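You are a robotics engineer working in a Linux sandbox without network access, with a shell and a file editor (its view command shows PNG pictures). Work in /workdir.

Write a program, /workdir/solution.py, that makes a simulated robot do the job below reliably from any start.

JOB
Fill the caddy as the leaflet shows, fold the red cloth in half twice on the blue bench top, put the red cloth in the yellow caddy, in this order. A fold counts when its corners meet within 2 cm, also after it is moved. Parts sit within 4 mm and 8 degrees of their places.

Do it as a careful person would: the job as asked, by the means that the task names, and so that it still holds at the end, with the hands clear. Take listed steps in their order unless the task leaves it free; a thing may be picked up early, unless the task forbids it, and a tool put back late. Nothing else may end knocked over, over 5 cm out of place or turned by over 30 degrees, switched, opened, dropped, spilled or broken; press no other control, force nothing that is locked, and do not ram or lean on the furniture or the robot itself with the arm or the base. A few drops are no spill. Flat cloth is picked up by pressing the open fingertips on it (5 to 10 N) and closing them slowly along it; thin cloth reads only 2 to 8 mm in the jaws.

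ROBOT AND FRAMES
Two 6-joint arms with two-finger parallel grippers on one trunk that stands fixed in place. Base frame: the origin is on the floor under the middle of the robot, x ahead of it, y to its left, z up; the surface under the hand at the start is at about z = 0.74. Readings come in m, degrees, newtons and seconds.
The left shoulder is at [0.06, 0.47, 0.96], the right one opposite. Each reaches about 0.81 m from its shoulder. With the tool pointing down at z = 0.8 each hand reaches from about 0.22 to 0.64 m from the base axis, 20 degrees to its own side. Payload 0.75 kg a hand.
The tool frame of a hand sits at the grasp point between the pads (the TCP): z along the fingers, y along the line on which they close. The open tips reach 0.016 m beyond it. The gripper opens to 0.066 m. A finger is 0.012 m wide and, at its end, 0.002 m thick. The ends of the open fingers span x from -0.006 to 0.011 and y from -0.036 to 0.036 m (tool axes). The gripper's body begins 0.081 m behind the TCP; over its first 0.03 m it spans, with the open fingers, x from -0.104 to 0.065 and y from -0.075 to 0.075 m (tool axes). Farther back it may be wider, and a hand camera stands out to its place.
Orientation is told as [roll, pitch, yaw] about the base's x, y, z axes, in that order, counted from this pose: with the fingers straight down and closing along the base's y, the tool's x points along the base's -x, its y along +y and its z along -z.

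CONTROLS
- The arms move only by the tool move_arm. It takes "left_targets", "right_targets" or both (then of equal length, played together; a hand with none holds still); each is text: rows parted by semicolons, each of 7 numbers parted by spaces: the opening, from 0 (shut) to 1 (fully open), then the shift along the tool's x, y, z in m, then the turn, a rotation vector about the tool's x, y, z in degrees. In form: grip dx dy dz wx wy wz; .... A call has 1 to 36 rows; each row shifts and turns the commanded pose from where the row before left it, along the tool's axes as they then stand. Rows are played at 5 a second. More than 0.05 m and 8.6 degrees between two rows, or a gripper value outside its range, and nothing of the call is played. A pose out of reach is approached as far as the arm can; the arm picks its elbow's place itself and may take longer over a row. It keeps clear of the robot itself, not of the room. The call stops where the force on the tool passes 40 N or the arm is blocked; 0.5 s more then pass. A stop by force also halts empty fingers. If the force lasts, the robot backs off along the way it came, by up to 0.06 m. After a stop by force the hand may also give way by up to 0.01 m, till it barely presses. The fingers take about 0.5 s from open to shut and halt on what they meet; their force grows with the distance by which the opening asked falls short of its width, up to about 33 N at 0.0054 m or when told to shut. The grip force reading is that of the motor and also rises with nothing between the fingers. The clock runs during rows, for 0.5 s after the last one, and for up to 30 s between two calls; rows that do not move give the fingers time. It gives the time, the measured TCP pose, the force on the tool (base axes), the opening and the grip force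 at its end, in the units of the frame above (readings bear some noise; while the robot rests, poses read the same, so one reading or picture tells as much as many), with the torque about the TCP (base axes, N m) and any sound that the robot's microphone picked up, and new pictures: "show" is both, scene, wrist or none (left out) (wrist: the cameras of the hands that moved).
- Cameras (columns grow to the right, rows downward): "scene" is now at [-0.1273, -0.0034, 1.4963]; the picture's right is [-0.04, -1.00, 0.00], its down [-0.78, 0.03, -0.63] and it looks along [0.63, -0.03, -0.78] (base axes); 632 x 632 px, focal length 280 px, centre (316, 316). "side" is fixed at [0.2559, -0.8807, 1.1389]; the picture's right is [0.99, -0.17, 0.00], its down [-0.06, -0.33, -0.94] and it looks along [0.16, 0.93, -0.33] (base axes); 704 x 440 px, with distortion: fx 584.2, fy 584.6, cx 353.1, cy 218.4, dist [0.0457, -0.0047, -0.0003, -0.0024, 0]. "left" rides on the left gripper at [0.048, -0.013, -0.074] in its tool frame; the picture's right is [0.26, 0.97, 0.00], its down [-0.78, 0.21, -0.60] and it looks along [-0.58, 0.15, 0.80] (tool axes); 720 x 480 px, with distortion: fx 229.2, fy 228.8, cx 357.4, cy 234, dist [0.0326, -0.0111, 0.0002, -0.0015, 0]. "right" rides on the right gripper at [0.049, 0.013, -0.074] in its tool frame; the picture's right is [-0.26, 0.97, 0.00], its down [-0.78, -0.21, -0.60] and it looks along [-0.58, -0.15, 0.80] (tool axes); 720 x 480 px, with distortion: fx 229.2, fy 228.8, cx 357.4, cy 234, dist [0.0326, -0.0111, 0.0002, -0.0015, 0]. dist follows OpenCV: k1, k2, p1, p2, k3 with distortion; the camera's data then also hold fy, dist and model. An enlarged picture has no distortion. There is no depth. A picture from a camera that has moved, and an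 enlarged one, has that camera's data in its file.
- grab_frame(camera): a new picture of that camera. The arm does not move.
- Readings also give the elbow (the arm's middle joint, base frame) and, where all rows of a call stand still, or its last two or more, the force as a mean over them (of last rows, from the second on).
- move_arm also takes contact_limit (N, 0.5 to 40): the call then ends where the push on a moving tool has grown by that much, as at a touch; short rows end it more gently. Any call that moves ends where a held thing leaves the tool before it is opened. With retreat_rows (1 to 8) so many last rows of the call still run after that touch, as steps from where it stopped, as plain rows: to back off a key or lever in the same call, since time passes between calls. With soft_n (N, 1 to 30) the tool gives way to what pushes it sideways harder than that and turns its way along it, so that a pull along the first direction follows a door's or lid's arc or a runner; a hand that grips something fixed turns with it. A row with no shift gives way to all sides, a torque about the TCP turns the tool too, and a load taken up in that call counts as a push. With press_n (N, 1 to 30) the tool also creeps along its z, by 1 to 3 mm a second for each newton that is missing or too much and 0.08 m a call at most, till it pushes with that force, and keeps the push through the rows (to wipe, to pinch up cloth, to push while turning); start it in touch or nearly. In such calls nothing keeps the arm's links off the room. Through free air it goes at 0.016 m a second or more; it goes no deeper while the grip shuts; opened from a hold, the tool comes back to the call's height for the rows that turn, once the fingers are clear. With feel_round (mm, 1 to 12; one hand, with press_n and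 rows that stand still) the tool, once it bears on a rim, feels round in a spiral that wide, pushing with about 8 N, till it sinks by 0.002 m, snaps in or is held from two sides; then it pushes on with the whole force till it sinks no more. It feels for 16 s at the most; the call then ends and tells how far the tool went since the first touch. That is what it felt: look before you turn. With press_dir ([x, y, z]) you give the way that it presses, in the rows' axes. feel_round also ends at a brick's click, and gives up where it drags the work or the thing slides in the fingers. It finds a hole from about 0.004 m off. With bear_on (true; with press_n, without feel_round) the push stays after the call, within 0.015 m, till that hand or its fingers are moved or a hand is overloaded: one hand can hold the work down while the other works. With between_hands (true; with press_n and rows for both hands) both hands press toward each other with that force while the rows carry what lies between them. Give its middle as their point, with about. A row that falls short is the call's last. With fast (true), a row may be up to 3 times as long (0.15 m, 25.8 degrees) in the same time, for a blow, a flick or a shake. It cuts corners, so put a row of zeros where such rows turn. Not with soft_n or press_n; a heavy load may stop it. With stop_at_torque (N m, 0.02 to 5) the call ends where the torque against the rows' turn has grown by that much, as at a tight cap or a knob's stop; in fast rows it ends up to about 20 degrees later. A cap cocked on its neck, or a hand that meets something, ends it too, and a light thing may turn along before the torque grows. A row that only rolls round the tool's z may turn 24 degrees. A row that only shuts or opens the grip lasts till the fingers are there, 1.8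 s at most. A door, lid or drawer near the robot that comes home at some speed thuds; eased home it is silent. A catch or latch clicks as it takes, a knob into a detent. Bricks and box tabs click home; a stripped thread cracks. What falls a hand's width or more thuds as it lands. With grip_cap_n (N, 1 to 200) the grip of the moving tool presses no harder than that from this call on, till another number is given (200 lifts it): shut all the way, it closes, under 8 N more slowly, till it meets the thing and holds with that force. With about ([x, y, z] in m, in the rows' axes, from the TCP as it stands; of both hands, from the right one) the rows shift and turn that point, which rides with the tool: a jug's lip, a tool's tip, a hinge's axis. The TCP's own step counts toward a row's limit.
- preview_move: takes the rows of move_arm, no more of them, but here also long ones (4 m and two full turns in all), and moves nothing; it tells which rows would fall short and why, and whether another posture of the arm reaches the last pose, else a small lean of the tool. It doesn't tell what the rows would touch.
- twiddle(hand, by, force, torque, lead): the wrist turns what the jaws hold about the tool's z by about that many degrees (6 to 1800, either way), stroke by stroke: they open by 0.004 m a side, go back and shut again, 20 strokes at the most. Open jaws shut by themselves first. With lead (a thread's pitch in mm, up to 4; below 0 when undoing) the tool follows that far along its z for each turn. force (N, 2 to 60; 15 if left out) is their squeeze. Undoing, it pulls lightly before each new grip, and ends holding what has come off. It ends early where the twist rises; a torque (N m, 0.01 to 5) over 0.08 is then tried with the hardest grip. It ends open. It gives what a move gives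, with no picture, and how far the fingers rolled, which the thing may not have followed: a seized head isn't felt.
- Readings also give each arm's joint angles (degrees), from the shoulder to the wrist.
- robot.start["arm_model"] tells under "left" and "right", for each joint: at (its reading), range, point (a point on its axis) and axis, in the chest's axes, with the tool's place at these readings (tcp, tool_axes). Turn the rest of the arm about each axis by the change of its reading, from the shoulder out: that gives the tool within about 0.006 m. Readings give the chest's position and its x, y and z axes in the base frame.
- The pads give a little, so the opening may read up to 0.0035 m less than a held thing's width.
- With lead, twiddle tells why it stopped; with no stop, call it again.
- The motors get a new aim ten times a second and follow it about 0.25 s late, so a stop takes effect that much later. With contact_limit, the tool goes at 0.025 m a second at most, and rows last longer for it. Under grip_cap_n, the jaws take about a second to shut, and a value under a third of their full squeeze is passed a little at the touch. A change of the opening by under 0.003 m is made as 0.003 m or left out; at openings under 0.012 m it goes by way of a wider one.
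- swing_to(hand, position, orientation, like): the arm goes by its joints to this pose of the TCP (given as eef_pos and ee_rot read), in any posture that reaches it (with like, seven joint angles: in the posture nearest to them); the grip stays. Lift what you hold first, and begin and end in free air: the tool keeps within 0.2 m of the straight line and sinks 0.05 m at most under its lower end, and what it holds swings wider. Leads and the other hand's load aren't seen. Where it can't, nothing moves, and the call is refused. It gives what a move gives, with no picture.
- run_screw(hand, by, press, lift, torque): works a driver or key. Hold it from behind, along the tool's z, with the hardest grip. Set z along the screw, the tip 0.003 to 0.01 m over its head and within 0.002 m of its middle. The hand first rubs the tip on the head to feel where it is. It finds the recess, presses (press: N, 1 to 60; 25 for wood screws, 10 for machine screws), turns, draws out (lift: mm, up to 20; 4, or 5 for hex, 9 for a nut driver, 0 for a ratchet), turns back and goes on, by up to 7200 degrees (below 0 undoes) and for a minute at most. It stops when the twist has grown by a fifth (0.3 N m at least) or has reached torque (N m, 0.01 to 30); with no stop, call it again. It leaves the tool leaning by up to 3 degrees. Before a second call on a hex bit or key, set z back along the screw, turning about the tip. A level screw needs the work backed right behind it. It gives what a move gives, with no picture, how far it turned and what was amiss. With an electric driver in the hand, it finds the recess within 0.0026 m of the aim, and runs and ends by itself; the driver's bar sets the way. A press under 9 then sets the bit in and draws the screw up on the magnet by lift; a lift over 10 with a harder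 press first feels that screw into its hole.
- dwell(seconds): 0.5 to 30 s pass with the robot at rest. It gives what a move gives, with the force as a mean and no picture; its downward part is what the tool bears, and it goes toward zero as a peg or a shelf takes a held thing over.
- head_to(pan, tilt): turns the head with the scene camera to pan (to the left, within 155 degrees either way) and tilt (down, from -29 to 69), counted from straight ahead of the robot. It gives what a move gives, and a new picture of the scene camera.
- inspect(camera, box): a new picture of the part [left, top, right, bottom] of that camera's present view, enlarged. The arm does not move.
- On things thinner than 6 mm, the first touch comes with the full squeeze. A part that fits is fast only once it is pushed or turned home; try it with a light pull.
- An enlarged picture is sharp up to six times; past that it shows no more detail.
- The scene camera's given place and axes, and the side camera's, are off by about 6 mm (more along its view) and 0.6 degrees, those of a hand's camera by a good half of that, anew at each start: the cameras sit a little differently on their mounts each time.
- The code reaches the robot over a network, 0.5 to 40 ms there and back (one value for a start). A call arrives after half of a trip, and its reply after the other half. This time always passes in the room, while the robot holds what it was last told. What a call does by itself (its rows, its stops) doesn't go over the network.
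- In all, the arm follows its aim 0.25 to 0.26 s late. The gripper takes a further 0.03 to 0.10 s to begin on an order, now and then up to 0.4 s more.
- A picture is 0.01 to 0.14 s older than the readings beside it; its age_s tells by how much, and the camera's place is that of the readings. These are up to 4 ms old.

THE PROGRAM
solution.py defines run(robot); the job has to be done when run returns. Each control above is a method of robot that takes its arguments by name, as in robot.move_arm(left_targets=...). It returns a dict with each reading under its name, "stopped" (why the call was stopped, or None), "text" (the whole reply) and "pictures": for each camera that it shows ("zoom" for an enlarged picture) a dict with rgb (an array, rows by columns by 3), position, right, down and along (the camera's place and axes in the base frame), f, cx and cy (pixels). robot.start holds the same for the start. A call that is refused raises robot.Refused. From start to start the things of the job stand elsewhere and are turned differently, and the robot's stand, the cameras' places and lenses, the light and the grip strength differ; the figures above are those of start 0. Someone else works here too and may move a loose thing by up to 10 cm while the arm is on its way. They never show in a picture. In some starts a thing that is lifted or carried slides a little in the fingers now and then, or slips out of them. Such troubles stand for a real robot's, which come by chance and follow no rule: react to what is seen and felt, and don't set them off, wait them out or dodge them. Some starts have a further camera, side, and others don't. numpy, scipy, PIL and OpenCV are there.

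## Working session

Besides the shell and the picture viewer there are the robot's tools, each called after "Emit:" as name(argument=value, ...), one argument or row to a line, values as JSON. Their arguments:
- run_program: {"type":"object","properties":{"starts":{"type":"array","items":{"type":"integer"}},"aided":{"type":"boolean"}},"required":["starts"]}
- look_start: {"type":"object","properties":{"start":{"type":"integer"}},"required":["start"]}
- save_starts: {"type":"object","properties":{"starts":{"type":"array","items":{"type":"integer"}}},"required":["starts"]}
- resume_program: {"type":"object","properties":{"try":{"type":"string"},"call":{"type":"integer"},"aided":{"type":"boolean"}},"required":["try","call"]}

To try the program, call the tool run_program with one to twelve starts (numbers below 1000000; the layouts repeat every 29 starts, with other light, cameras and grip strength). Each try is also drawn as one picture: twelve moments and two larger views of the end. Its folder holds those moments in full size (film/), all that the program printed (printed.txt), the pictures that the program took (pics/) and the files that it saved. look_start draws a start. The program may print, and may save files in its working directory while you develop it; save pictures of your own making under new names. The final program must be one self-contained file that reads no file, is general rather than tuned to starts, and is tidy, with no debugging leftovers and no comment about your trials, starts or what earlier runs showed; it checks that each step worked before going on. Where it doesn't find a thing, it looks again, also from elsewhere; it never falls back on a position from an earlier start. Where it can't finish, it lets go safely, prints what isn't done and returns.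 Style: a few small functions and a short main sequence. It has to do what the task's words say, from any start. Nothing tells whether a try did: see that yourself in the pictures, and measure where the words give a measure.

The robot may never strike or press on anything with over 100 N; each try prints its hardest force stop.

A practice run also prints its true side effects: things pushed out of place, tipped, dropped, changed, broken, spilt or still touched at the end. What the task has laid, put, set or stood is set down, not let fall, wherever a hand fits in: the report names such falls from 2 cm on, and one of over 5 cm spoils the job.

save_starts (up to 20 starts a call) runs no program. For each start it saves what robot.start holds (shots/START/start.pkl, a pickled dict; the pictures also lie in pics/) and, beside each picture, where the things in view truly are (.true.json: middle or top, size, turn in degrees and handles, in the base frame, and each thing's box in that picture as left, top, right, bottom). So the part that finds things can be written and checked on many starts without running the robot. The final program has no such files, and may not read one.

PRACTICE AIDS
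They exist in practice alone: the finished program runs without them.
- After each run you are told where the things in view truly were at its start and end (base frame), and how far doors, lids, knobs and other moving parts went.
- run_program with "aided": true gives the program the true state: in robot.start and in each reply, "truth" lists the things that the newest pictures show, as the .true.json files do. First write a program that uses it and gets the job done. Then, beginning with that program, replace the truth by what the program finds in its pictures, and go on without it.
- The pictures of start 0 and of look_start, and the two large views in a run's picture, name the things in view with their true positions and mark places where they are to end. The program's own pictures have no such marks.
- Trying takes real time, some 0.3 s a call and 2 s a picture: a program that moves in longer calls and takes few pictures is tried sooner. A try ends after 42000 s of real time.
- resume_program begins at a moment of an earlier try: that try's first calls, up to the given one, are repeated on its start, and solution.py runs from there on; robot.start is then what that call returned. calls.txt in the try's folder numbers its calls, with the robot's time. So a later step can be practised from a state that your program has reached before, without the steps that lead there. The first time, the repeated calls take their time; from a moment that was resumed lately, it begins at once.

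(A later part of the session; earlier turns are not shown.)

View /workdir/v/a.png

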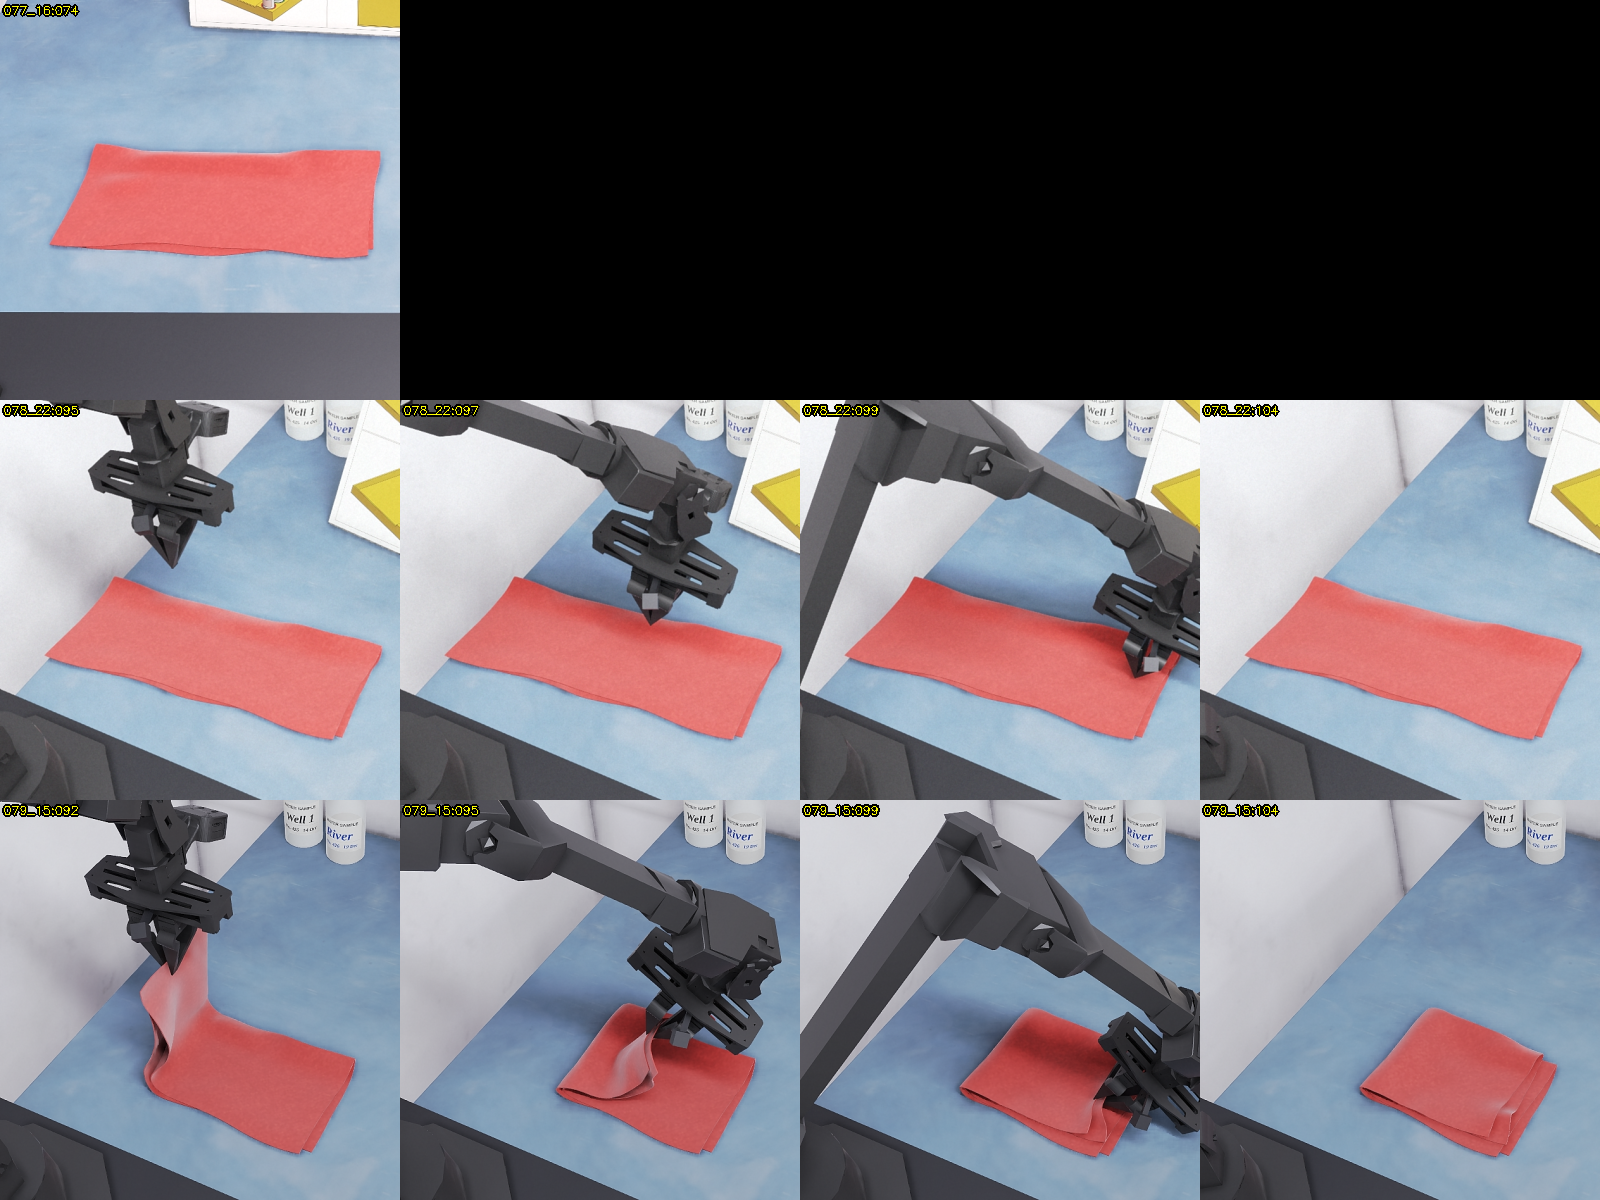

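```bash
cd /workdir; ls; wc -l src/*.py; cat src/a_base.py src/b_view.py
```

```text
__pycache__
c1.sh
c2.sh
f1.py
k1.py
k2.py
lay.py
lg.sh
lib.py
m2.py
m3.py
m4.py
m5.py
m6.py
m7.py
mk.sh
mont.py
pics
q
queue.txt
runs
shots
solution.py
src
src_old
start0
t1.py
t10.py
t11.py
t12.py
t13.py
t14.py
t15.py
t16.py
t17.py
t18.py
t19.py
t2.py
t20.py
t21.py
t3.py
t4.py
t5.py
t6.py
t7.py
t8.py
t9.py
tr.py
v
   113 src/a_base.py
   123 src/b_item.py
   210 src/b_view.py
   359 src/c_arm.py
   286 src/d_fill.py
    24 src/e1.py
    11 src/e10.py
     6 src/e11.py
    12 src/e12.py
     7 src/e13.py
    14 src/e14.py
    15 src/e15.py
    23 src/e16.py
     5 src/e17.py
     5 src/e18.py
    35 src/e19.py
    23 src/e2.py
    23 src/e20.py
     6 src/e21.py
     6 src/e22.py
     6 src/e23.py
     6 src/e24.py
    29 src/e3.py
    22 src/e4.py
    41 src/e5.py
    40 src/e6.py
    16 src/e7.py
    20 src/e8.py
    32 src/e9.py
   100 src/e_haul.py
   266 src/f_fold.py
     7 src/g1.py
    13 src/h1.py
    43 src/h2.py
    35 src/h3.py
    30 src/h4.py
    29 src/p_cloth.py
    52 src/q_cloth.py
     4 src/r1.py
     4 src/r2.py
     6 src/r3.py
     5 src/r4.py
    40 src/s_cloth.py
   117 src/t_cloth.py
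    43 src/u_cloth.py
    31 src/v_cloth.py
    73 src/vis0.py
    82 src/w_cloth.py
   162 src/x_cloth.py
    62 src/x_dev.py
    29 src/x_dev2.py
    63 src/xlib.py
    53 src/y_cloth.py
    54 src/z_cloth.py
  2921 total
"""Fill the sampling caddy, fold the cloth twice and lay it in the caddy.

Poses are 4 x 4 matrices in the base frame; lengths are in metres.
"""
import collections
import contextlib
import itertools
import re

import cv2
import numpy as np
from scipy.spatial.transform import Rotation

inv, norm, rad = np.linalg.inv, np.linalg.norm, np.radians
UP = np.array([0.0, 0.0, 1.0])
DOWN = np.diag([-1.0, 1.0, -1.0])   # the tool's axes with the fingers straight down
TIP = np.array([[1, 0, 0, 0.0025], [0, 1, 0, 0], [0, 0, 1, 0.016], [0, 0, 0, 1]])   # between the fingertips
BENCH = 0.74
RIM = 0.034                         # height of the caddy's block of holes
WALL = 0.0255                       # height of the caddy's walls
FLOOR = 0.005                       # height of the caddy's floor
HOLES = {                           # x, y and radius in the caddy's frame, as the leaflet shows
    "red": (0.1, -0.099, 0.0185), "green": (0.1, -0.052, 0.0185),
    "blue": (0.1, -0.005, 0.0185), "purple": (0.1, 0.042, 0.0185),
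    "spirit": (0.1, 0.079, 0.0134), "thermometer": (0.0825, 0.109, 0.0077),
    "marker": (0.1175, 0.109, 0.0077)}


class Trouble(Exception):
    """A step did not work."""


# ---------------------------------------------------------------- geometry

def turn(vector):
    return Rotation.from_rotvec(vector).as_matrix()


def frame(axes=np.eye(3), origin=(0, 0, 0)):
    pose = np.eye(4)
    pose[:3, :3], pose[:3, 3] = axes, origin
    return pose


def nudge(step):
    """The pose of a shift and a rotation vector."""
    return frame(turn(step[3:6]), step[:3])


def twist(pose):
    return np.r_[pose[:3, 3], Rotation.from_matrix(pose[:3, :3]).as_rotvec()]


def apply(pose, points):
    return np.asarray(points) @ pose[:3, :3].T + pose[:3, 3]


def apply_each(poses, edges):
    return np.einsum("kij,snj->skni", poses[:, :3, :3], edges) + poses[:, None, :3, 3]


def shifted(pose, by):
    return frame(pose[:3, :3], pose[:3, 3] + by)


def gap(start, goal):
    """Shift and rotation vector from one pose to another, in base axes."""
    return np.r_[(goal - start)[:3, 3], twist(goal @ inv(start))[3:]]


def blend(start, goal, share):
    step = gap(start, goal) * share
    return frame(turn(step[3:]) @ start[:3, :3], start[:3, 3] + step[:3])


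def unit(vector):
    return vector / (norm(vector, axis=-1, keepdims=True) + 1e-12)


def heading(vector):
    return np.arctan2(vector[1], vector[0])


def along(angle):
    return np.array([np.cos(angle), np.sin(angle), 0.0])


def tool_pose(point, yaw, tilt=0.0):
    """The fingers lean from straight down toward `yaw` and close level, across it."""
    return frame(turn(UP * yaw) @ turn([0, -tilt, 0]) @ DOWN, point)


def tip_pose(point, yaw, tilt=0.0, roll=0.0):
    """The same with the fingertips at the point, and rolled about the level line along `yaw`."""
    return frame(turn(along(yaw) * roll) @ tool_pose(point, yaw, tilt)[:3, :3], point) @ inv(TIP)


def leaned(pose, spin):
    """A tool's pose turned about its fingertips."""
    tips = pose @ TIP
    return frame(turn(spin) @ tips[:3, :3], tips[:3, 3]) @ inv(TIP)


def on_bench(point, yaw=0.0):
    return frame(turn(UP * yaw), (point[0], point[1], BENCH))


def slopes(function, at):
    """The value of a function and its Jacobian."""
    value = function(at)
    return value, np.stack([(function(at + 1e-5 * e) - value) / 1e-5 for e in np.eye(len(at))], 1)


# ---------------------------------------------------------------- pictures

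class View:
    """A picture with its camera's pose and lens."""

    def __init__(self, picture):
        axes = np.c_[picture["right"], picture["down"], picture["along"]]
        self.rgb = cv2.GaussianBlur(picture["rgb"].astype(np.float32), (0, 0), 0.8)
        self.told = frame(Rotation.from_matrix(axes).as_matrix(), picture["position"])
        self.pose = self.told
        self.focal = np.array([picture["f"], picture.get("fy", picture["f"])])
        self.centre = np.array([picture["cx"], picture["cy"]]) - 0.5
        self.dist = np.array(picture.get("dist", np.zeros(5)), float)

    def pixel(self, points, pose=None):
        """Where points of the base frame show; those behind the camera fall outside."""
        local = apply(inv(self.pose if pose is None else pose), points)
        x, y = (np.clip(local[..., i] / np.maximum(local[..., 2], 1e-4), -2.2, 2.2) for i in (0, 1))
        k1, k2, p1, p2, k3 = self.dist
        r = np.minimum(x * x + y * y, 4)
        return self.centre + self.focal * np.stack(
            [x * k + 2 * p1 * x * y + p2 * (r + 2 * x * x), y * k + p1 * (r + 2 * y * y) + 2 * p2 * x * y], -1)

    def on_plane(self, pixels, height):
        """The points at a given height that show at pixels of an undistorted picture."""
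        flat = (pixels - self.centre) / self.focal
        rays = np.insert(flat, 2, 1, axis=-1) @ self.pose[:3, :3].T
        return self.pose[:3, 3] + rays * (height - self.pose[2, 3]) / rays[..., 2:]

    def outline(self, mask, height):
        """The outline of the mask's largest patch, taken to lie at a given height."""
        mask = cv2.morphologyEx(mask.astype(np.uint8), cv2.MORPH_CLOSE, np.ones((3, 3)))
        patches = cv2.findContours(mask, cv2.RETR_EXTERNAL, cv2.CHAIN_APPROX_NONE)[0]
        if not patches:
            raise Trouble("nothing of that colour is in view")
        return self.on_plane(max(patches, key=cv2.contourArea)[:, 0], height)

    def box(self, points):
        """The part of the picture that holds the points."""
        pixels, size = self.pixel(points), np.array(self.rgb.shape[1::-1])
        low, high = np.clip(pixels.min(0), 0, size), np.clip(pixels.max(0), 0, size)
        half = size / 2 * np.clip(((high - low) / size).max(), 1 / 6, 1)
        middle = np.clip((low + high) / 2, half, size - half)
        return [int(round(v)) for v in np.r_[middle - half, middle + half]]


def sample(image, pixels):
    pixels = pixels.astype(np.float32)
    return cv2.remap(image, pixels[..., 0], pixels[..., 1], cv2.INTER_LINEAR, borderValue=(np.nan,) * 4)


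def yellowness(rgb):
    """From 0.2 to 0.6 on the caddy, about 0 on wood and white, below 0 on the bench."""
    red, green, blue = np.moveaxis(rgb, -1, 0)
    return (green - blue - np.abs(red - green)) / (rgb.max(-1) + 10)


def middles(ends):
    """Middle and outward normal of short edges given by the pixels of their two ends."""
    return ends.mean(0), unit((ends[1] - ends[0])[..., ::-1] * [-1, 1])


def fit_edges(project, strength, spread, reaches):
    """Fit a model's edges to a picture.

    project(x) gives the edges' ends in pixels, strength(pixels) the step across them along
    rows of pixels; spread is the prior's deviation of x. Gives x, its information matrix and
    which edges were met.
    """
    x, prior = np.zeros(len(spread)), np.diag(1 / np.square(spread))
    for reach in reaches:
        middle, normal = middles(project(x))
        steps = np.arange(-reach - 2, reach + 2.1, 0.5)
        step = np.nan_to_num(strength(middle[:, None] + steps[:, None] * normal[:, None]))
        peaks = (step[:, 1:-1] > 1) & (step[:, 1:-1] >= np.maximum(step[:, :-2], step[:, 2:]))
        steps, seen = steps[2:-2], peaks.any(1)
        best = np.argmax(peaks * (step * np.exp(-0.5 * (steps / reach) ** 2))[:, 1:-1], 1) + 1
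        before, peak, after = (step[np.arange(len(step)), best + i] for i in (-1, 0, 1))
        fine = 0.25 * np.clip((before - after) / np.minimum(before - 2 * peak + after, -1e-6), -2, 2)
        found = middle + (steps[best] + fine)[:, None] * normal
        for scale in reach / np.array([3, 3, 5, 5]):
            miss, slope = slopes(lambda y: ((project(y).mean(0) - found) * normal).sum(1), x)
            weight = seen / (2 * scale * (1 + (miss / scale) ** 2)) ** 2
            information = slope.T @ (slope * weight[:, None])
            x = x - np.linalg.solve(information + prior, slope.T @ (weight * miss) + prior @ x)
    return x, information, seen & (np.abs(miss) < reaches[-1] / 3)


# ---------------------------------------------------------------- the caddy

def caddy_edges(eye):
    """Short edges on the caddy's outline and round its holes, seen from a point; all in the caddy's frame.

    The yellow lies to their left. Also tells which of them are rims of plain holes.
    """
    corners = [(-0.13, -0.124), (0.07, -0.124), (0.13, -0.124), (0.13, 0.124), (0.07, 0.124), (-0.13, 0.124)]
    edges = []
    for a, b in itertools.pairwise(np.insert(corners + corners[:1], 2, 0, axis=1)):
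        height = 0 if np.cross(eye - a, b - a)[2] > 0 else RIM if min(a[0], b[0]) > 0 else WALL
        shares = np.arange(0.0035, norm(b - a), 0.007)
        edges += [(a + unit(b - a) * share + UP * height, unit(b - a), False) for share in shares]
    for (x, y, radius), angle in itertools.product(HOLES.values(), rad(np.arange(0, 360, 12))):
        plain = radius < 0.015
        edges.append(([x, y, RIM] + along(angle) * (radius if plain else 0.0227), along(angle - np.pi / 2), plain))
    points, ways, plain = map(np.array, zip(*edges))
    return points + 0.0005 * np.array([-1, 1])[:, None, None] * ways, plain


def best_overlap(view, poses):
    """Of many similar poses of the caddy, the one whose edges lie best on the picture's."""
    edges, plain = caddy_edges(apply(inv(poses[len(poses) // 2]), view.pose[:3, 3]))
    score = cv2.GaussianBlur(np.clip(yellowness(view.rgb), 0, 0.2), (0, 0), 2)
    middle, normal = middles(view.pixel(apply_each(poses, edges[:, ~plain])))
    return poses[np.argmax(np.nansum(sample(score, middle - 3 * normal) - sample(score, middle + 3 * normal), 1))]


def fit_caddy(view, caddy, spread=(0.01, 0.04), reaches=(24, 14, 8, 5, 3, 3)):
    """The camera pose from which the caddy looks as it does, its information, and the edges met."""
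    edges, plain = caddy_edges(apply(inv(caddy), view.pose[:3, 3]))
    edges = apply(caddy, edges)

    def strength(pixels):
        rows = sample(view.rgb, pixels)
        wide = np.pad(rows, ((0, 0), (8, 3), (0, 0)), "edge")
        yellow, red = yellowness(wide), wide[..., 0] + 1
        inner = np.minimum(yellow[:, :-15], yellow[:, 5:-10])
        fall = np.where(plain[:, None], 1 - red[:, 15:] / red[:, 5:-10], inner - yellow[:, 15:])
        return norm(rows[:, :-4] - rows[:, 4:], axis=2) / 12 * np.clip(fall / 0.08 - 1, 0, 1) * (inner > 0.06)

    x, information, met = max((fit_edges(lambda x: view.pixel(edges, view.pose @ nudge(x)), strength, np.repeat(spread, 3),
                                         reaches[first:]) for first in range(len(reaches) - 2)), key=lambda fit: fit[2].sum())
    return view.pose @ nudge(x), information, met


def find_caddy(view):
    """Search a scene picture for the caddy: its pose, and how many of its edges were met."""
    outline = view.outline(yellowness(view.rgb) > 0.17, BENCH + 0.015)
    (x, y), _, angle = cv2.minAreaRect(outline[:, :2].astype(np.float32))
    shifts, fits = np.arange(-0.021, 0.022, 0.003), []
    for quarter in (0, 90, 180, 270):
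        caddy = best_overlap(view, np.array([
            frame(turn(UP * rad(angle + quarter + off)), (x + dx, y + dy, BENCH))
            for off in (-3, -1.5, 0, 1.5, 3) for dx in shifts for dy in shifts]))
        pose, _, met = fit_caddy(view, caddy, (0.02, 0.03), (8, 5, 3, 3))
        fits.append((view.pose @ inv(pose) @ caddy, met.sum()))
    return max(fits, key=lambda fit: fit[1])


# ---------------------------------------------------------------- the cloth and the bench

def redness(rgb):
    """About 0.6 on the cloth; below 0.2 on the bench, the caddy and wood."""
    red, green, blue = np.moveaxis(rgb, -1, 0)
    return (red - green - np.abs(green - blue)) / (red + 20)


class Cloth:
    """The cloth as a picture shows it. Its corners go near left, near right, far right, far left."""

    def __init__(self, view, height=BENCH + 0.002):
        self.outline = view.outline(redness(view.rgb) > 0.2, height)
        angle = rad((cv2.minAreaRect(self.outline[:, :2].astype(np.float32))[2] + 45) % 90 - 45)
        self.corners = np.array([self.outline[np.argmax(self.outline @ along(angle + way))]
                                 for way in rad([135, 225, 315, 45])])
        self.middle = self.corners.mean(0)
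        self.leftward = unit(self.corners[0] - self.corners[1])
        self.ahead = np.cross(self.leftward, UP)
        self.width = norm(self.corners[0] - self.corners[1])
        self.depth = norm(self.corners[[3, 2]] - self.corners[[0, 1]], axis=1).max()

    def rim(self, point, way):
        """Where the outline is met from a point within it, along a way."""
        offsets = self.outline - point
        ahead = offsets[(np.abs(offsets @ np.cross(UP, way)) < 0.02) & (offsets @ way > 0)] @ way
        if not len(ahead):
            raise Trouble("the cloth is out of shape")
        return point + way * np.median(ahead)

    def corner(self, which):
        """A corner of the box that holds all the layers there."""
        ways = np.array([self.ahead, self.leftward])
        ways *= np.sign(ways @ (self.corners[which] - self.middle))[:, None]
        near = self.outline[norm(self.outline - self.corners[which], axis=1) < 0.04]
        return np.percentile(near @ ways.T, 92, axis=0) @ ways + UP * BENCH

    def fit(self, view):
        """The camera pose from which the outline looks as it does, its information, and the edges met."""
        red, edges = redness(view.rgb), np.stack([self.outline[:-12:8], self.outline[12::8]])

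        def strength(pixels):
            rows = sample(red, pixels)
            return (rows[:, :-4] - rows[:, 4:]) / 0.1 * (sample(view.rgb.max(2), pixels)[:, 4:] > 70)

        x, information, met = fit_edges(lambda x: view.pixel(edges, view.pose @ nudge(x)),
                                        strength, np.repeat([0.008, 0.015], 3), (24, 12, 6, 4))
        return view.pose @ nudge(x), information, met


def find_brink(view, xs, ys):
    """Which of the ys is the bench's left edge, where its blue gives way to the pale wall beyond."""
    rgb = sample(view.rgb, view.pixel(np.stack(np.broadcast_arrays(xs[:, None], ys, BENCH), -1)))
    inner, outer = rgb[:, :-8] + 1, rgb[:, 8:] + 1
    steps = np.log(outer[..., 0] / inner[..., 0])
    fading = np.log(inner[..., 2] / outer[..., 2]) + steps
    steps = np.where((inner[..., 2] > 1.2 * inner[..., 0]) & (inner[..., 2] > 70) & (fading > 0.1), steps, 0)
    score = np.convolve(np.nan_to_num(steps).clip(0).mean(0), np.ones(5) / 5, "same")
    if score.max() < 0.03:
        raise Trouble("the bench's edge isn't in view")
    return ys[4 + score.argmax()]
```

```bash
cd /workdir; cat src/c_arm.py
```

```text
# ---------------------------------------------------------------- the arms

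JOINTS = [0, 1, 3, 4, 5, 6]
STRETCH = 0.588                     # the wrist's greatest working distance from the shoulder
STIFFNESS = np.array([43, 150, 130, 10, 37, 10])   # of the joints, N m per radian
WRIST = 0.2                         # from the wrist to the TCP


class Arm:
    """One arm. It learns how the true hand differs from the readings and makes up for friction."""

    def __init__(self, cell, side):
        self.cell, self.side = cell, side
        model, chest = cell.reply["arm_model"][side], np.array(cell.reply["chest position"])
        self.pivots = np.array(model["point"])[JOINTS] + chest
        self.axes = unit(np.array(model["axis"])[JOINTS])
        self.zero = rad(model["at"])[JOINTS]
        self.limits = rad(model["range"])[JOINTS]
        self.rest = frame(Rotation.from_matrix(np.transpose(model["tool_axes"])).as_matrix(), model["tcp"] + chest)
        self.shoulder = self.pivots[1]
        self.aim = self.read()
        self.mount = inv(self.aim) @ View(cell.reply["pictures"][side]).told
        # Errors: six joint offsets, the camera's mount, and the arm's place in the scene camera's frame.
        self.errors = np.zeros(16)
        self.doubt = np.diag(np.square([0.01, 0.012, 0.02, 0.04, 0.03, 0.04, 0.003, 0.003, 0.004,
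                                        0.006, 0.006, 0.006, 0.008, 0.008, 0.002, 0.01]))
        self.leaning = np.zeros(6)  # the way each joint moved last
        self.stopped = False
        self.grip = 1.0
        self.held = None            # the pose of a held part in the tool's frame

    def reading(self, name):
        return self.cell.reply[f"{self.side}_{name}"]

    def read(self):
        axes = Rotation.from_euler("xyz", self.reading("ee_rot"), degrees=True).as_matrix()
        return frame(axes @ DOWN, self.reading("eef_pos"))

    def chain(self, angles):
        """The tool's pose at these joint angles, and its Jacobian."""
        pose, pivots, axes = np.eye(4), [], []
        for pivot, axis, spin in zip(self.pivots, self.axes, turn(self.axes * (angles - self.zero)[:, None])):
            pivots.append(apply(pose, pivot))
            axes.append(pose[:3, :3] @ axis)
            pose = pose @ frame(spin, pivot - spin @ pivot)
        pose = pose @ self.rest
        return pose, np.c_[np.cross(axes, pose[:3, 3] - pivots), axes].T

    def solve(self, goal, angles):
        """Joint angles near the given ones that reach the goal, or come within a centimetre of it."""
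        for damping in np.repeat([1e-6, 1e-3], 30):
            pose, jacobian = self.chain(angles)
            miss = gap(pose, goal)
            if norm(miss) < 2e-5:
                return angles
            step = np.linalg.solve(jacobian.T @ jacobian + damping * np.eye(6), jacobian.T @ miss)
            angles = angles + step * min(1, 0.3 / norm(step))
        if norm(miss) > 0.01:
            raise Trouble(f"the {self.side} hand can't reach {goal[:3, 3].round(2)}")
        return angles

    def angles(self):
        return self.solve(self.read(), rad(self.reading("joint angles"))[JOINTS])

    def stand(self, errors):
        return frame(turn(UP * errors[15]), errors[12:15] + self.shoulder) @ frame(origin=-self.shoulder)

    def hand(self, angles=None, errors=None):
        """The true pose of the tool."""
        errors = self.errors if errors is None else errors
        return self.stand(errors) @ self.chain((self.angles() if angles is None else angles) + errors[:6])[0]

    def tip(self):
        return (self.hand() @ TIP)[:3, 3]

    def eye(self, angles=None, errors=None):
        """The true pose of the hand's camera."""
        return self.hand(angles, errors) @ self.mount @ nudge((self.errors if errors is None else errors)[6:12])

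    def motors(self, goal, near):
        """The joint readings at which the tool truly is at the goal."""
        return self.solve(inv(self.stand(self.errors)) @ goal, near + self.errors[:6]) - self.errors[:6]

    def learn(self, mismatch, noise):
        """Update the errors so that a measurement's mismatch shrinks (a Kalman step)."""
        miss, slope = slopes(mismatch, self.errors)
        gain = self.doubt @ slope.T @ inv(slope @ self.doubt @ slope.T + noise)
        self.errors = self.errors - gain @ miss
        self.doubt = self.doubt - gain @ slope @ self.doubt + np.diag([1e-6] * 6 + [0] * 10)

    def learn_eye(self, eye, information):
        angles = self.angles()
        self.learn(lambda errors: twist(inv(eye) @ self.eye(angles, errors)),
                   inv(information + np.eye(6)) + np.diag(np.repeat([0.0008, 0.0025], 3) ** 2))

    def lag(self, angles, leaning):
        """How far the joints rest from their aims, by weight and by friction."""
        lever = norm(self.chain(angles)[0][:2, 3] - self.shoulder[:2]) - 0.05 * abs(np.sin(angles[[1, 2, 4]].sum()))
        sag = np.array([0, 2.8 * lever, 0.35, 0, 0, 0])
        return rad(sag - leaning * np.array([0.13, 0.15 + 1.8 * lever, 0.55, 0.2, 0.3, 0.25]))

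    def bearing(self, point):
        return heading(point - self.shoulder)

    def stretch(self, pose):
        return norm(pose[:3, 3] - WRIST * pose[:3, 2] - self.shoulder)

    def reaches(self, pose):
        return self.stretch(pose) <= STRETCH

    def least_tilt(self, point):
        """The least lean from straight down with which the tool reaches a point (inf: it can't)."""
        return next((tilt for tilt in rad(np.arange(0, 71, 2))
                     if self.reaches(tool_pose(point, self.bearing(point), tilt))), np.inf)

    def raised(self, pose, height):
        """A pose lifted by some height, and drawn toward the shoulder as far as the arm needs."""
        pose = shifted(pose, UP * height)
        while not self.reaches(pose):
            pose = shifted(pose, -0.005 * along(self.bearing(pose[:3, 3])))
        return pose

    def eased(self, pose):
        """A pose leaned about its fingertips as far as the arm needs to reach it."""
        axis = unit(np.cross(pose[:3, 2], pose[:3, 3] - self.shoulder))
        for angle in rad(np.arange(70)):
            if self.reaches(leaned(pose, axis * angle)):
                return leaned(pose, axis * angle)
        raise Trouble(f"the {self.side} hand can't reach {pose[:3, 3].round(2)}")

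    def aims(self, path):
        """The poses to command so that the tool truly follows a path."""
        angles = self.angles()
        bias = 0 if self.stopped else angles - self.solve(self.aim, angles) - self.lag(angles, self.leaning)
        aims = []
        for pose in path:
            ahead = self.motors(pose, angles)
            self.leaning = np.where(np.abs(ahead - angles) > rad(0.04), np.sign(ahead - angles), self.leaning)
            angles = ahead
            aims.append(self.chain(angles - self.lag(angles, self.leaning) - bias)[0])
        return aims

    def move(self, *goals, **options):
        return self.cell.move({self: goals}, **options)

    def settle(self, goal, within=0.002, tries=4):
        for _ in range(tries):
            if norm(gap(self.hand(), goal) * np.repeat([1, 0.1], 3)) < within:
                break
            self.move(goal)

    def jaws(self, *openings, **options):
        """Work the fingers, one row for each opening, while the tool stays."""
        return self.cell.play({self: [(self.aim, opening) for opening in openings]}, **options)

    def loaded(self, aim, force):
        """The aim with which the soft joints push by a further force."""
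        angles = self.solve(aim, self.angles())
        return self.chain(angles + force @ self.chain(angles)[1][:3] / STIFFNESS)[0]

    def press(self, pose, newtons):
        """Bear down on a surface with the fingertips of a pose, learning its height. Gives the aim without the push."""
        for attempt in range(5):
            self.settle(shifted(pose, UP * 0.012), 0.003)
            self.move(pose, step=0.004)
            light = self.aim
            self.cell.play({self: [(self.loaded(light, -UP * newtons * share), self.grip) for share in (0.4, 0.7, 1, 1)]})
            angles, before = self.angles(), self.hand()
            self.learn(lambda errors: ((self.hand(angles, errors) - pose) @ TIP)[2:3, 3], [[0.001 ** 2]])
            if abs(before[2, 3] - pose[2, 3]) < 0.0025:
                return light
            self.cell.play({self: [(light, self.grip)]})
        raise Trouble(f"the {self.side} hand doesn't find the bench")

    def creep(self, point, shift):
        """Shift a point of the tool by a few millimetres, without reversing the shoulder or elbow.
        Gives the shift that is due."""
        angles = self.angles()
        pose, jacobian = self.chain(angles + self.errors[:6])
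        lever = jacobian[:3] + np.cross(jacobian[3:].T, pose[:3, :3] @ point).T
        step = np.linalg.solve(jacobian, [0, 0, shift[2], 0, 0, 0])
        onward = np.where(np.isin(range(6), (1, 2)) & (step * self.leaning < 0), 0, step)
        if abs(lever[2] @ onward) > 0.4 * abs(shift[2]):
            step = onward
        step[[0, 4]] += np.linalg.solve(lever[:2, [0, 4]], (shift - lever @ step)[:2])
        before, self.leaning = self.leaning, np.where(np.abs(step) > rad(0.03), np.sign(step), self.leaning)
        slack = 0.8 * (self.lag(angles, before) - self.lag(angles, self.leaning))
        self.cell.play({self: [(self.chain(self.solve(self.aim, angles) + step + slack)[0], self.grip)]})
        return lever @ step

    def posture(self, goal):
        """The joint readings for a pose, with the elbow up and all joints within their ranges."""
        side = 1 if self.side == "left" else -1
        bearing = self.bearing(goal[:3, 3])
        spin = (bearing - heading(goal[:3, 1]) + 1.5 * np.pi) % (2 * np.pi) - np.pi
        angles = self.motors(goal, np.array([-side * bearing, 0.4, 1.3, 0, 1.2, -side * spin]))
        if np.any(np.abs(angles - self.limits.mean(1)) > np.diff(self.limits)[:, 0] / 2 - rad(4)):
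            raise Trouble(f"the {self.side} arm has no posture for {goal[:3, 3].round(2)}")
        return angles

    def swing(self, goal):
        """Go through free air to a pose, by the joints; this also tells the arm's aim anew."""
        angles = self.posture(goal)
        self.leaning = np.sign(angles - self.angles())
        aim = self.chain(angles - self.lag(angles, self.leaning))[0]
        euler = Rotation.from_matrix(aim[:3, :3] @ DOWN).as_euler("xyz", degrees=True)
        try:
            self.cell.call("swing_to", hand=self.side, position=aim[:3, 3].tolist(), orientation=euler.tolist(),
                           like=np.insert(np.degrees(angles), 2, 0).tolist())
            self.aim, self.stopped = aim, False
        except self.cell.robot.Refused:
            self.carry(goal)

    def carry(self, goal):
        """Go gently to a pose by the joints, never below the lower end."""
        start, end = self.angles(), self.posture(goal)
        count = int(np.abs(end - start).max() / rad(5)) + 2
        path = [self.hand(angles) for angles in np.linspace(start, end, count)]
        low = min(path[0][2, 3], goal[2, 3])
        self.move(*(shifted(pose, UP * max(0, low - pose[2, 3])) for pose in path[1:]))

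    def park(self):
        side = 1 if self.side == "left" else -1
        aside = tool_pose((0.27, 0.62 * side, 1.08), rad(35 * side))
        if norm(gap(self.hand(), aside)[:3]) > 0.05:
            self.swing(aside)

    def look(self, points=None):
        """A picture of the hand's camera, enlarged on the points if any are given."""
        view = self.cell.picture(self.side, self.eye(), points)
        view.pose = self.eye()
        return view

    def sight(self, points=None):
        """Measure the camera's pose on the caddy and learn from it."""
        view, caddy = self.look(points), self.cell.caddy
        if self.doubt[3:6, 3:6].trace() > 1e-3:
            spins = turn(rad(list(itertools.product(range(-8, 9), range(-8, 9), range(-6, 7, 2)))))
            seen = best_overlap(view, np.array([view.pose @ frame(s) @ inv(view.pose) @ caddy for s in spins]))
            view.pose = caddy @ inv(seen) @ view.pose
        view.pose, information, met = fit_caddy(view, caddy)
        print('calib',self.side,met.sum()) #DEV
        if met.sum() < 80:
            return None
        self.learn_eye(view.pose, information)
        return view


def short_rows(rows):
    """Each arm's list of (pose, opening), with long steps cut into those that a call allows."""
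    short, aims = {arm: [] for arm in rows}, [arm.aim for arm in rows]
    for row in zip(*rows.values()):
        steps = [gap(aim, pose) for aim, (pose, _) in zip(aims, row)]
        parts = 1 + int(max(max(norm(step[:3]) / 0.049, norm(step[3:]) / rad(8.4)) for step in steps))
        for arm, aim, (pose, opening) in zip(rows, aims, row):
            short[arm] += [(blend(aim, pose, (i + 1) / parts), opening) for i in range(parts)]
        aims = [pose for pose, _ in row]
    return short


def row_text(aim, rows):
    steps = [twist(inv(a) @ b) * np.repeat([1, 180 / np.pi], 3) for a, b in itertools.pairwise([aim, *(pose for pose, _ in rows)])]
    return ";".join(" ".join(f"{value:.5f}" for value in [opening, *step]) for step, (_, opening) in zip(steps, rows))


class Cell:
    """The robot and what it knows of the bench."""

    def __init__(self, robot):
        self.robot, self.reply = robot, robot.start
        self.lenses = {name: View(picture) for name, picture in robot.start["pictures"].items()}
        self.left, self.right = self.arms = [Arm(self, side) for side in ("left", "right")]
        self.scene_error = np.eye(4)
        self.caddy = None

    def call(self, control, **arguments):
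        reply = getattr(self.robot, control)(**arguments)
        if "left_eef_pos" in reply:
            self.reply = reply
        return reply

    def picture(self, camera, pose, points):
        if points is None:
            return View(self.call("grab_frame", camera=camera)["pictures"][camera])
        self.lenses[camera].pose = pose
        return View(self.call("inspect", camera=camera, box=self.lenses[camera].box(points))["pictures"]["zoom"])

    def scene(self, points=None):
        """A picture of the scene camera, enlarged on the points if any are given."""
        view = self.picture("scene", self.scene_error @ self.lenses["scene"].told, points)
        view.pose = self.scene_error @ view.told
        return view

    def turn_head(self, pan):
        """Turn the scene camera, which keeps the error of its mount. Gives its picture."""
        before, view = self.lenses["scene"].told, View(self.call("head_to", pan=pan, tilt=50)["pictures"]["scene"])
        self.scene_error = view.told @ inv(before) @ self.scene_error @ before @ inv(view.told)
        self.lenses["scene"], view.pose = view, self.scene_error @ view.told
        return view

    def play(self, rows, **options):
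        """Command each arm's list of (pose, opening). Cloth that gathers in the fingers can end a call
        as if it had left them; then the rest is played anew."""
        for _ in range(20):
            rows = short_rows(rows)
            count = min(36, *map(len, rows.values()))
            reply = self.call("move_arm", **options,
                              **{f"{arm.side}_targets": row_text(arm.aim, rows[arm][:count]) for arm in rows})
            stop = reply["stopped"]
            for arm in rows:
                aim, arm.grip = rows[arm][count - 1]
                arm.aim, arm.stopped = arm.read() if stop else aim, bool(stop)
            if stop and ("left the tool" not in stop or any(arm.held is not None for arm in rows)):
                raise Trouble(stop)
            done = min(int(re.search(r"\d+", stop)[0]), count) - 1 if stop else count
            rows = {arm: todo[done:] for arm, todo in rows.items()}
            if not all(rows.values()):
                return
        raise Trouble("the cloth keeps slipping")

    def move(self, goals, step=0.035, **options):
        """Take arms together along straight lines through their lists of true poses."""
        paths, starts = {arm: [] for arm in goals}, [arm.hand() for arm in goals]
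        for ends in zip(*goals.values()):
            steps = [gap(a, b) for a, b in zip(starts, ends)]
            parts = 1 + int(max(max(norm(s[:3]) / step, norm(s[3:]) / rad(7)) for s in steps))
            for arm, a, b in zip(goals, starts, ends):
                paths[arm] += [blend(a, b, (i + 1) / parts) for i in range(parts)]
            starts = ends
        return self.play({arm: [(aim, arm.grip) for aim in arm.aims(path)] for arm, path in paths.items()}, **options)


def caddy_corners(caddy, margin=0.0):
    return apply(caddy, list(itertools.product((-0.13 - margin, 0.13 + margin), (-0.124 - margin, 0.124 + margin), (0, RIM))))


def survey(cell):
    """Find the caddy, and level the scene camera on it."""
    for arm in cell.arms:
        arm.park()
    seen, met = find_caddy(cell.scene(caddy_corners(find_caddy(cell.turn_head(0))[0], 0.04)))
    cell.caddy = on_bench(seen[:3, 3], heading(seen[:, 0]))
    cell.scene_error = cell.caddy @ inv(seen) @ cell.scene_error


def calibrate(arm):
    """Look at the caddy from several postures to learn the arm's errors."""
    middle = arm.cell.caddy[:3, 3]
    bearing = arm.bearing(middle)
    distance = norm((middle - arm.shoulder)[:2])
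    for height, back, swerve, spin in ((0.28, 0.1, 0, 0), (0.2, 0.06, 0.12, -50), (0.2, 0.06, -0.12, 50), (0.24, 0.2, 0, 0)):
        point = arm.shoulder + along(bearing + swerve) * min(distance - back, 0.6 - back)
        point[2] = BENCH + height
        tilt = np.clip(np.arctan2(norm((middle - point)[:2]), height) - rad(30), 0, rad(30))
        pose = tool_pose(point, heading(middle - point), tilt) @ frame(turn(UP * rad(spin)))
        arm.swing(pose)
        arm.sight(caddy_corners(arm.cell.caddy, 0.04) if arm.doubt[3:6, 3:6].trace() < 1e-3 else None)
```

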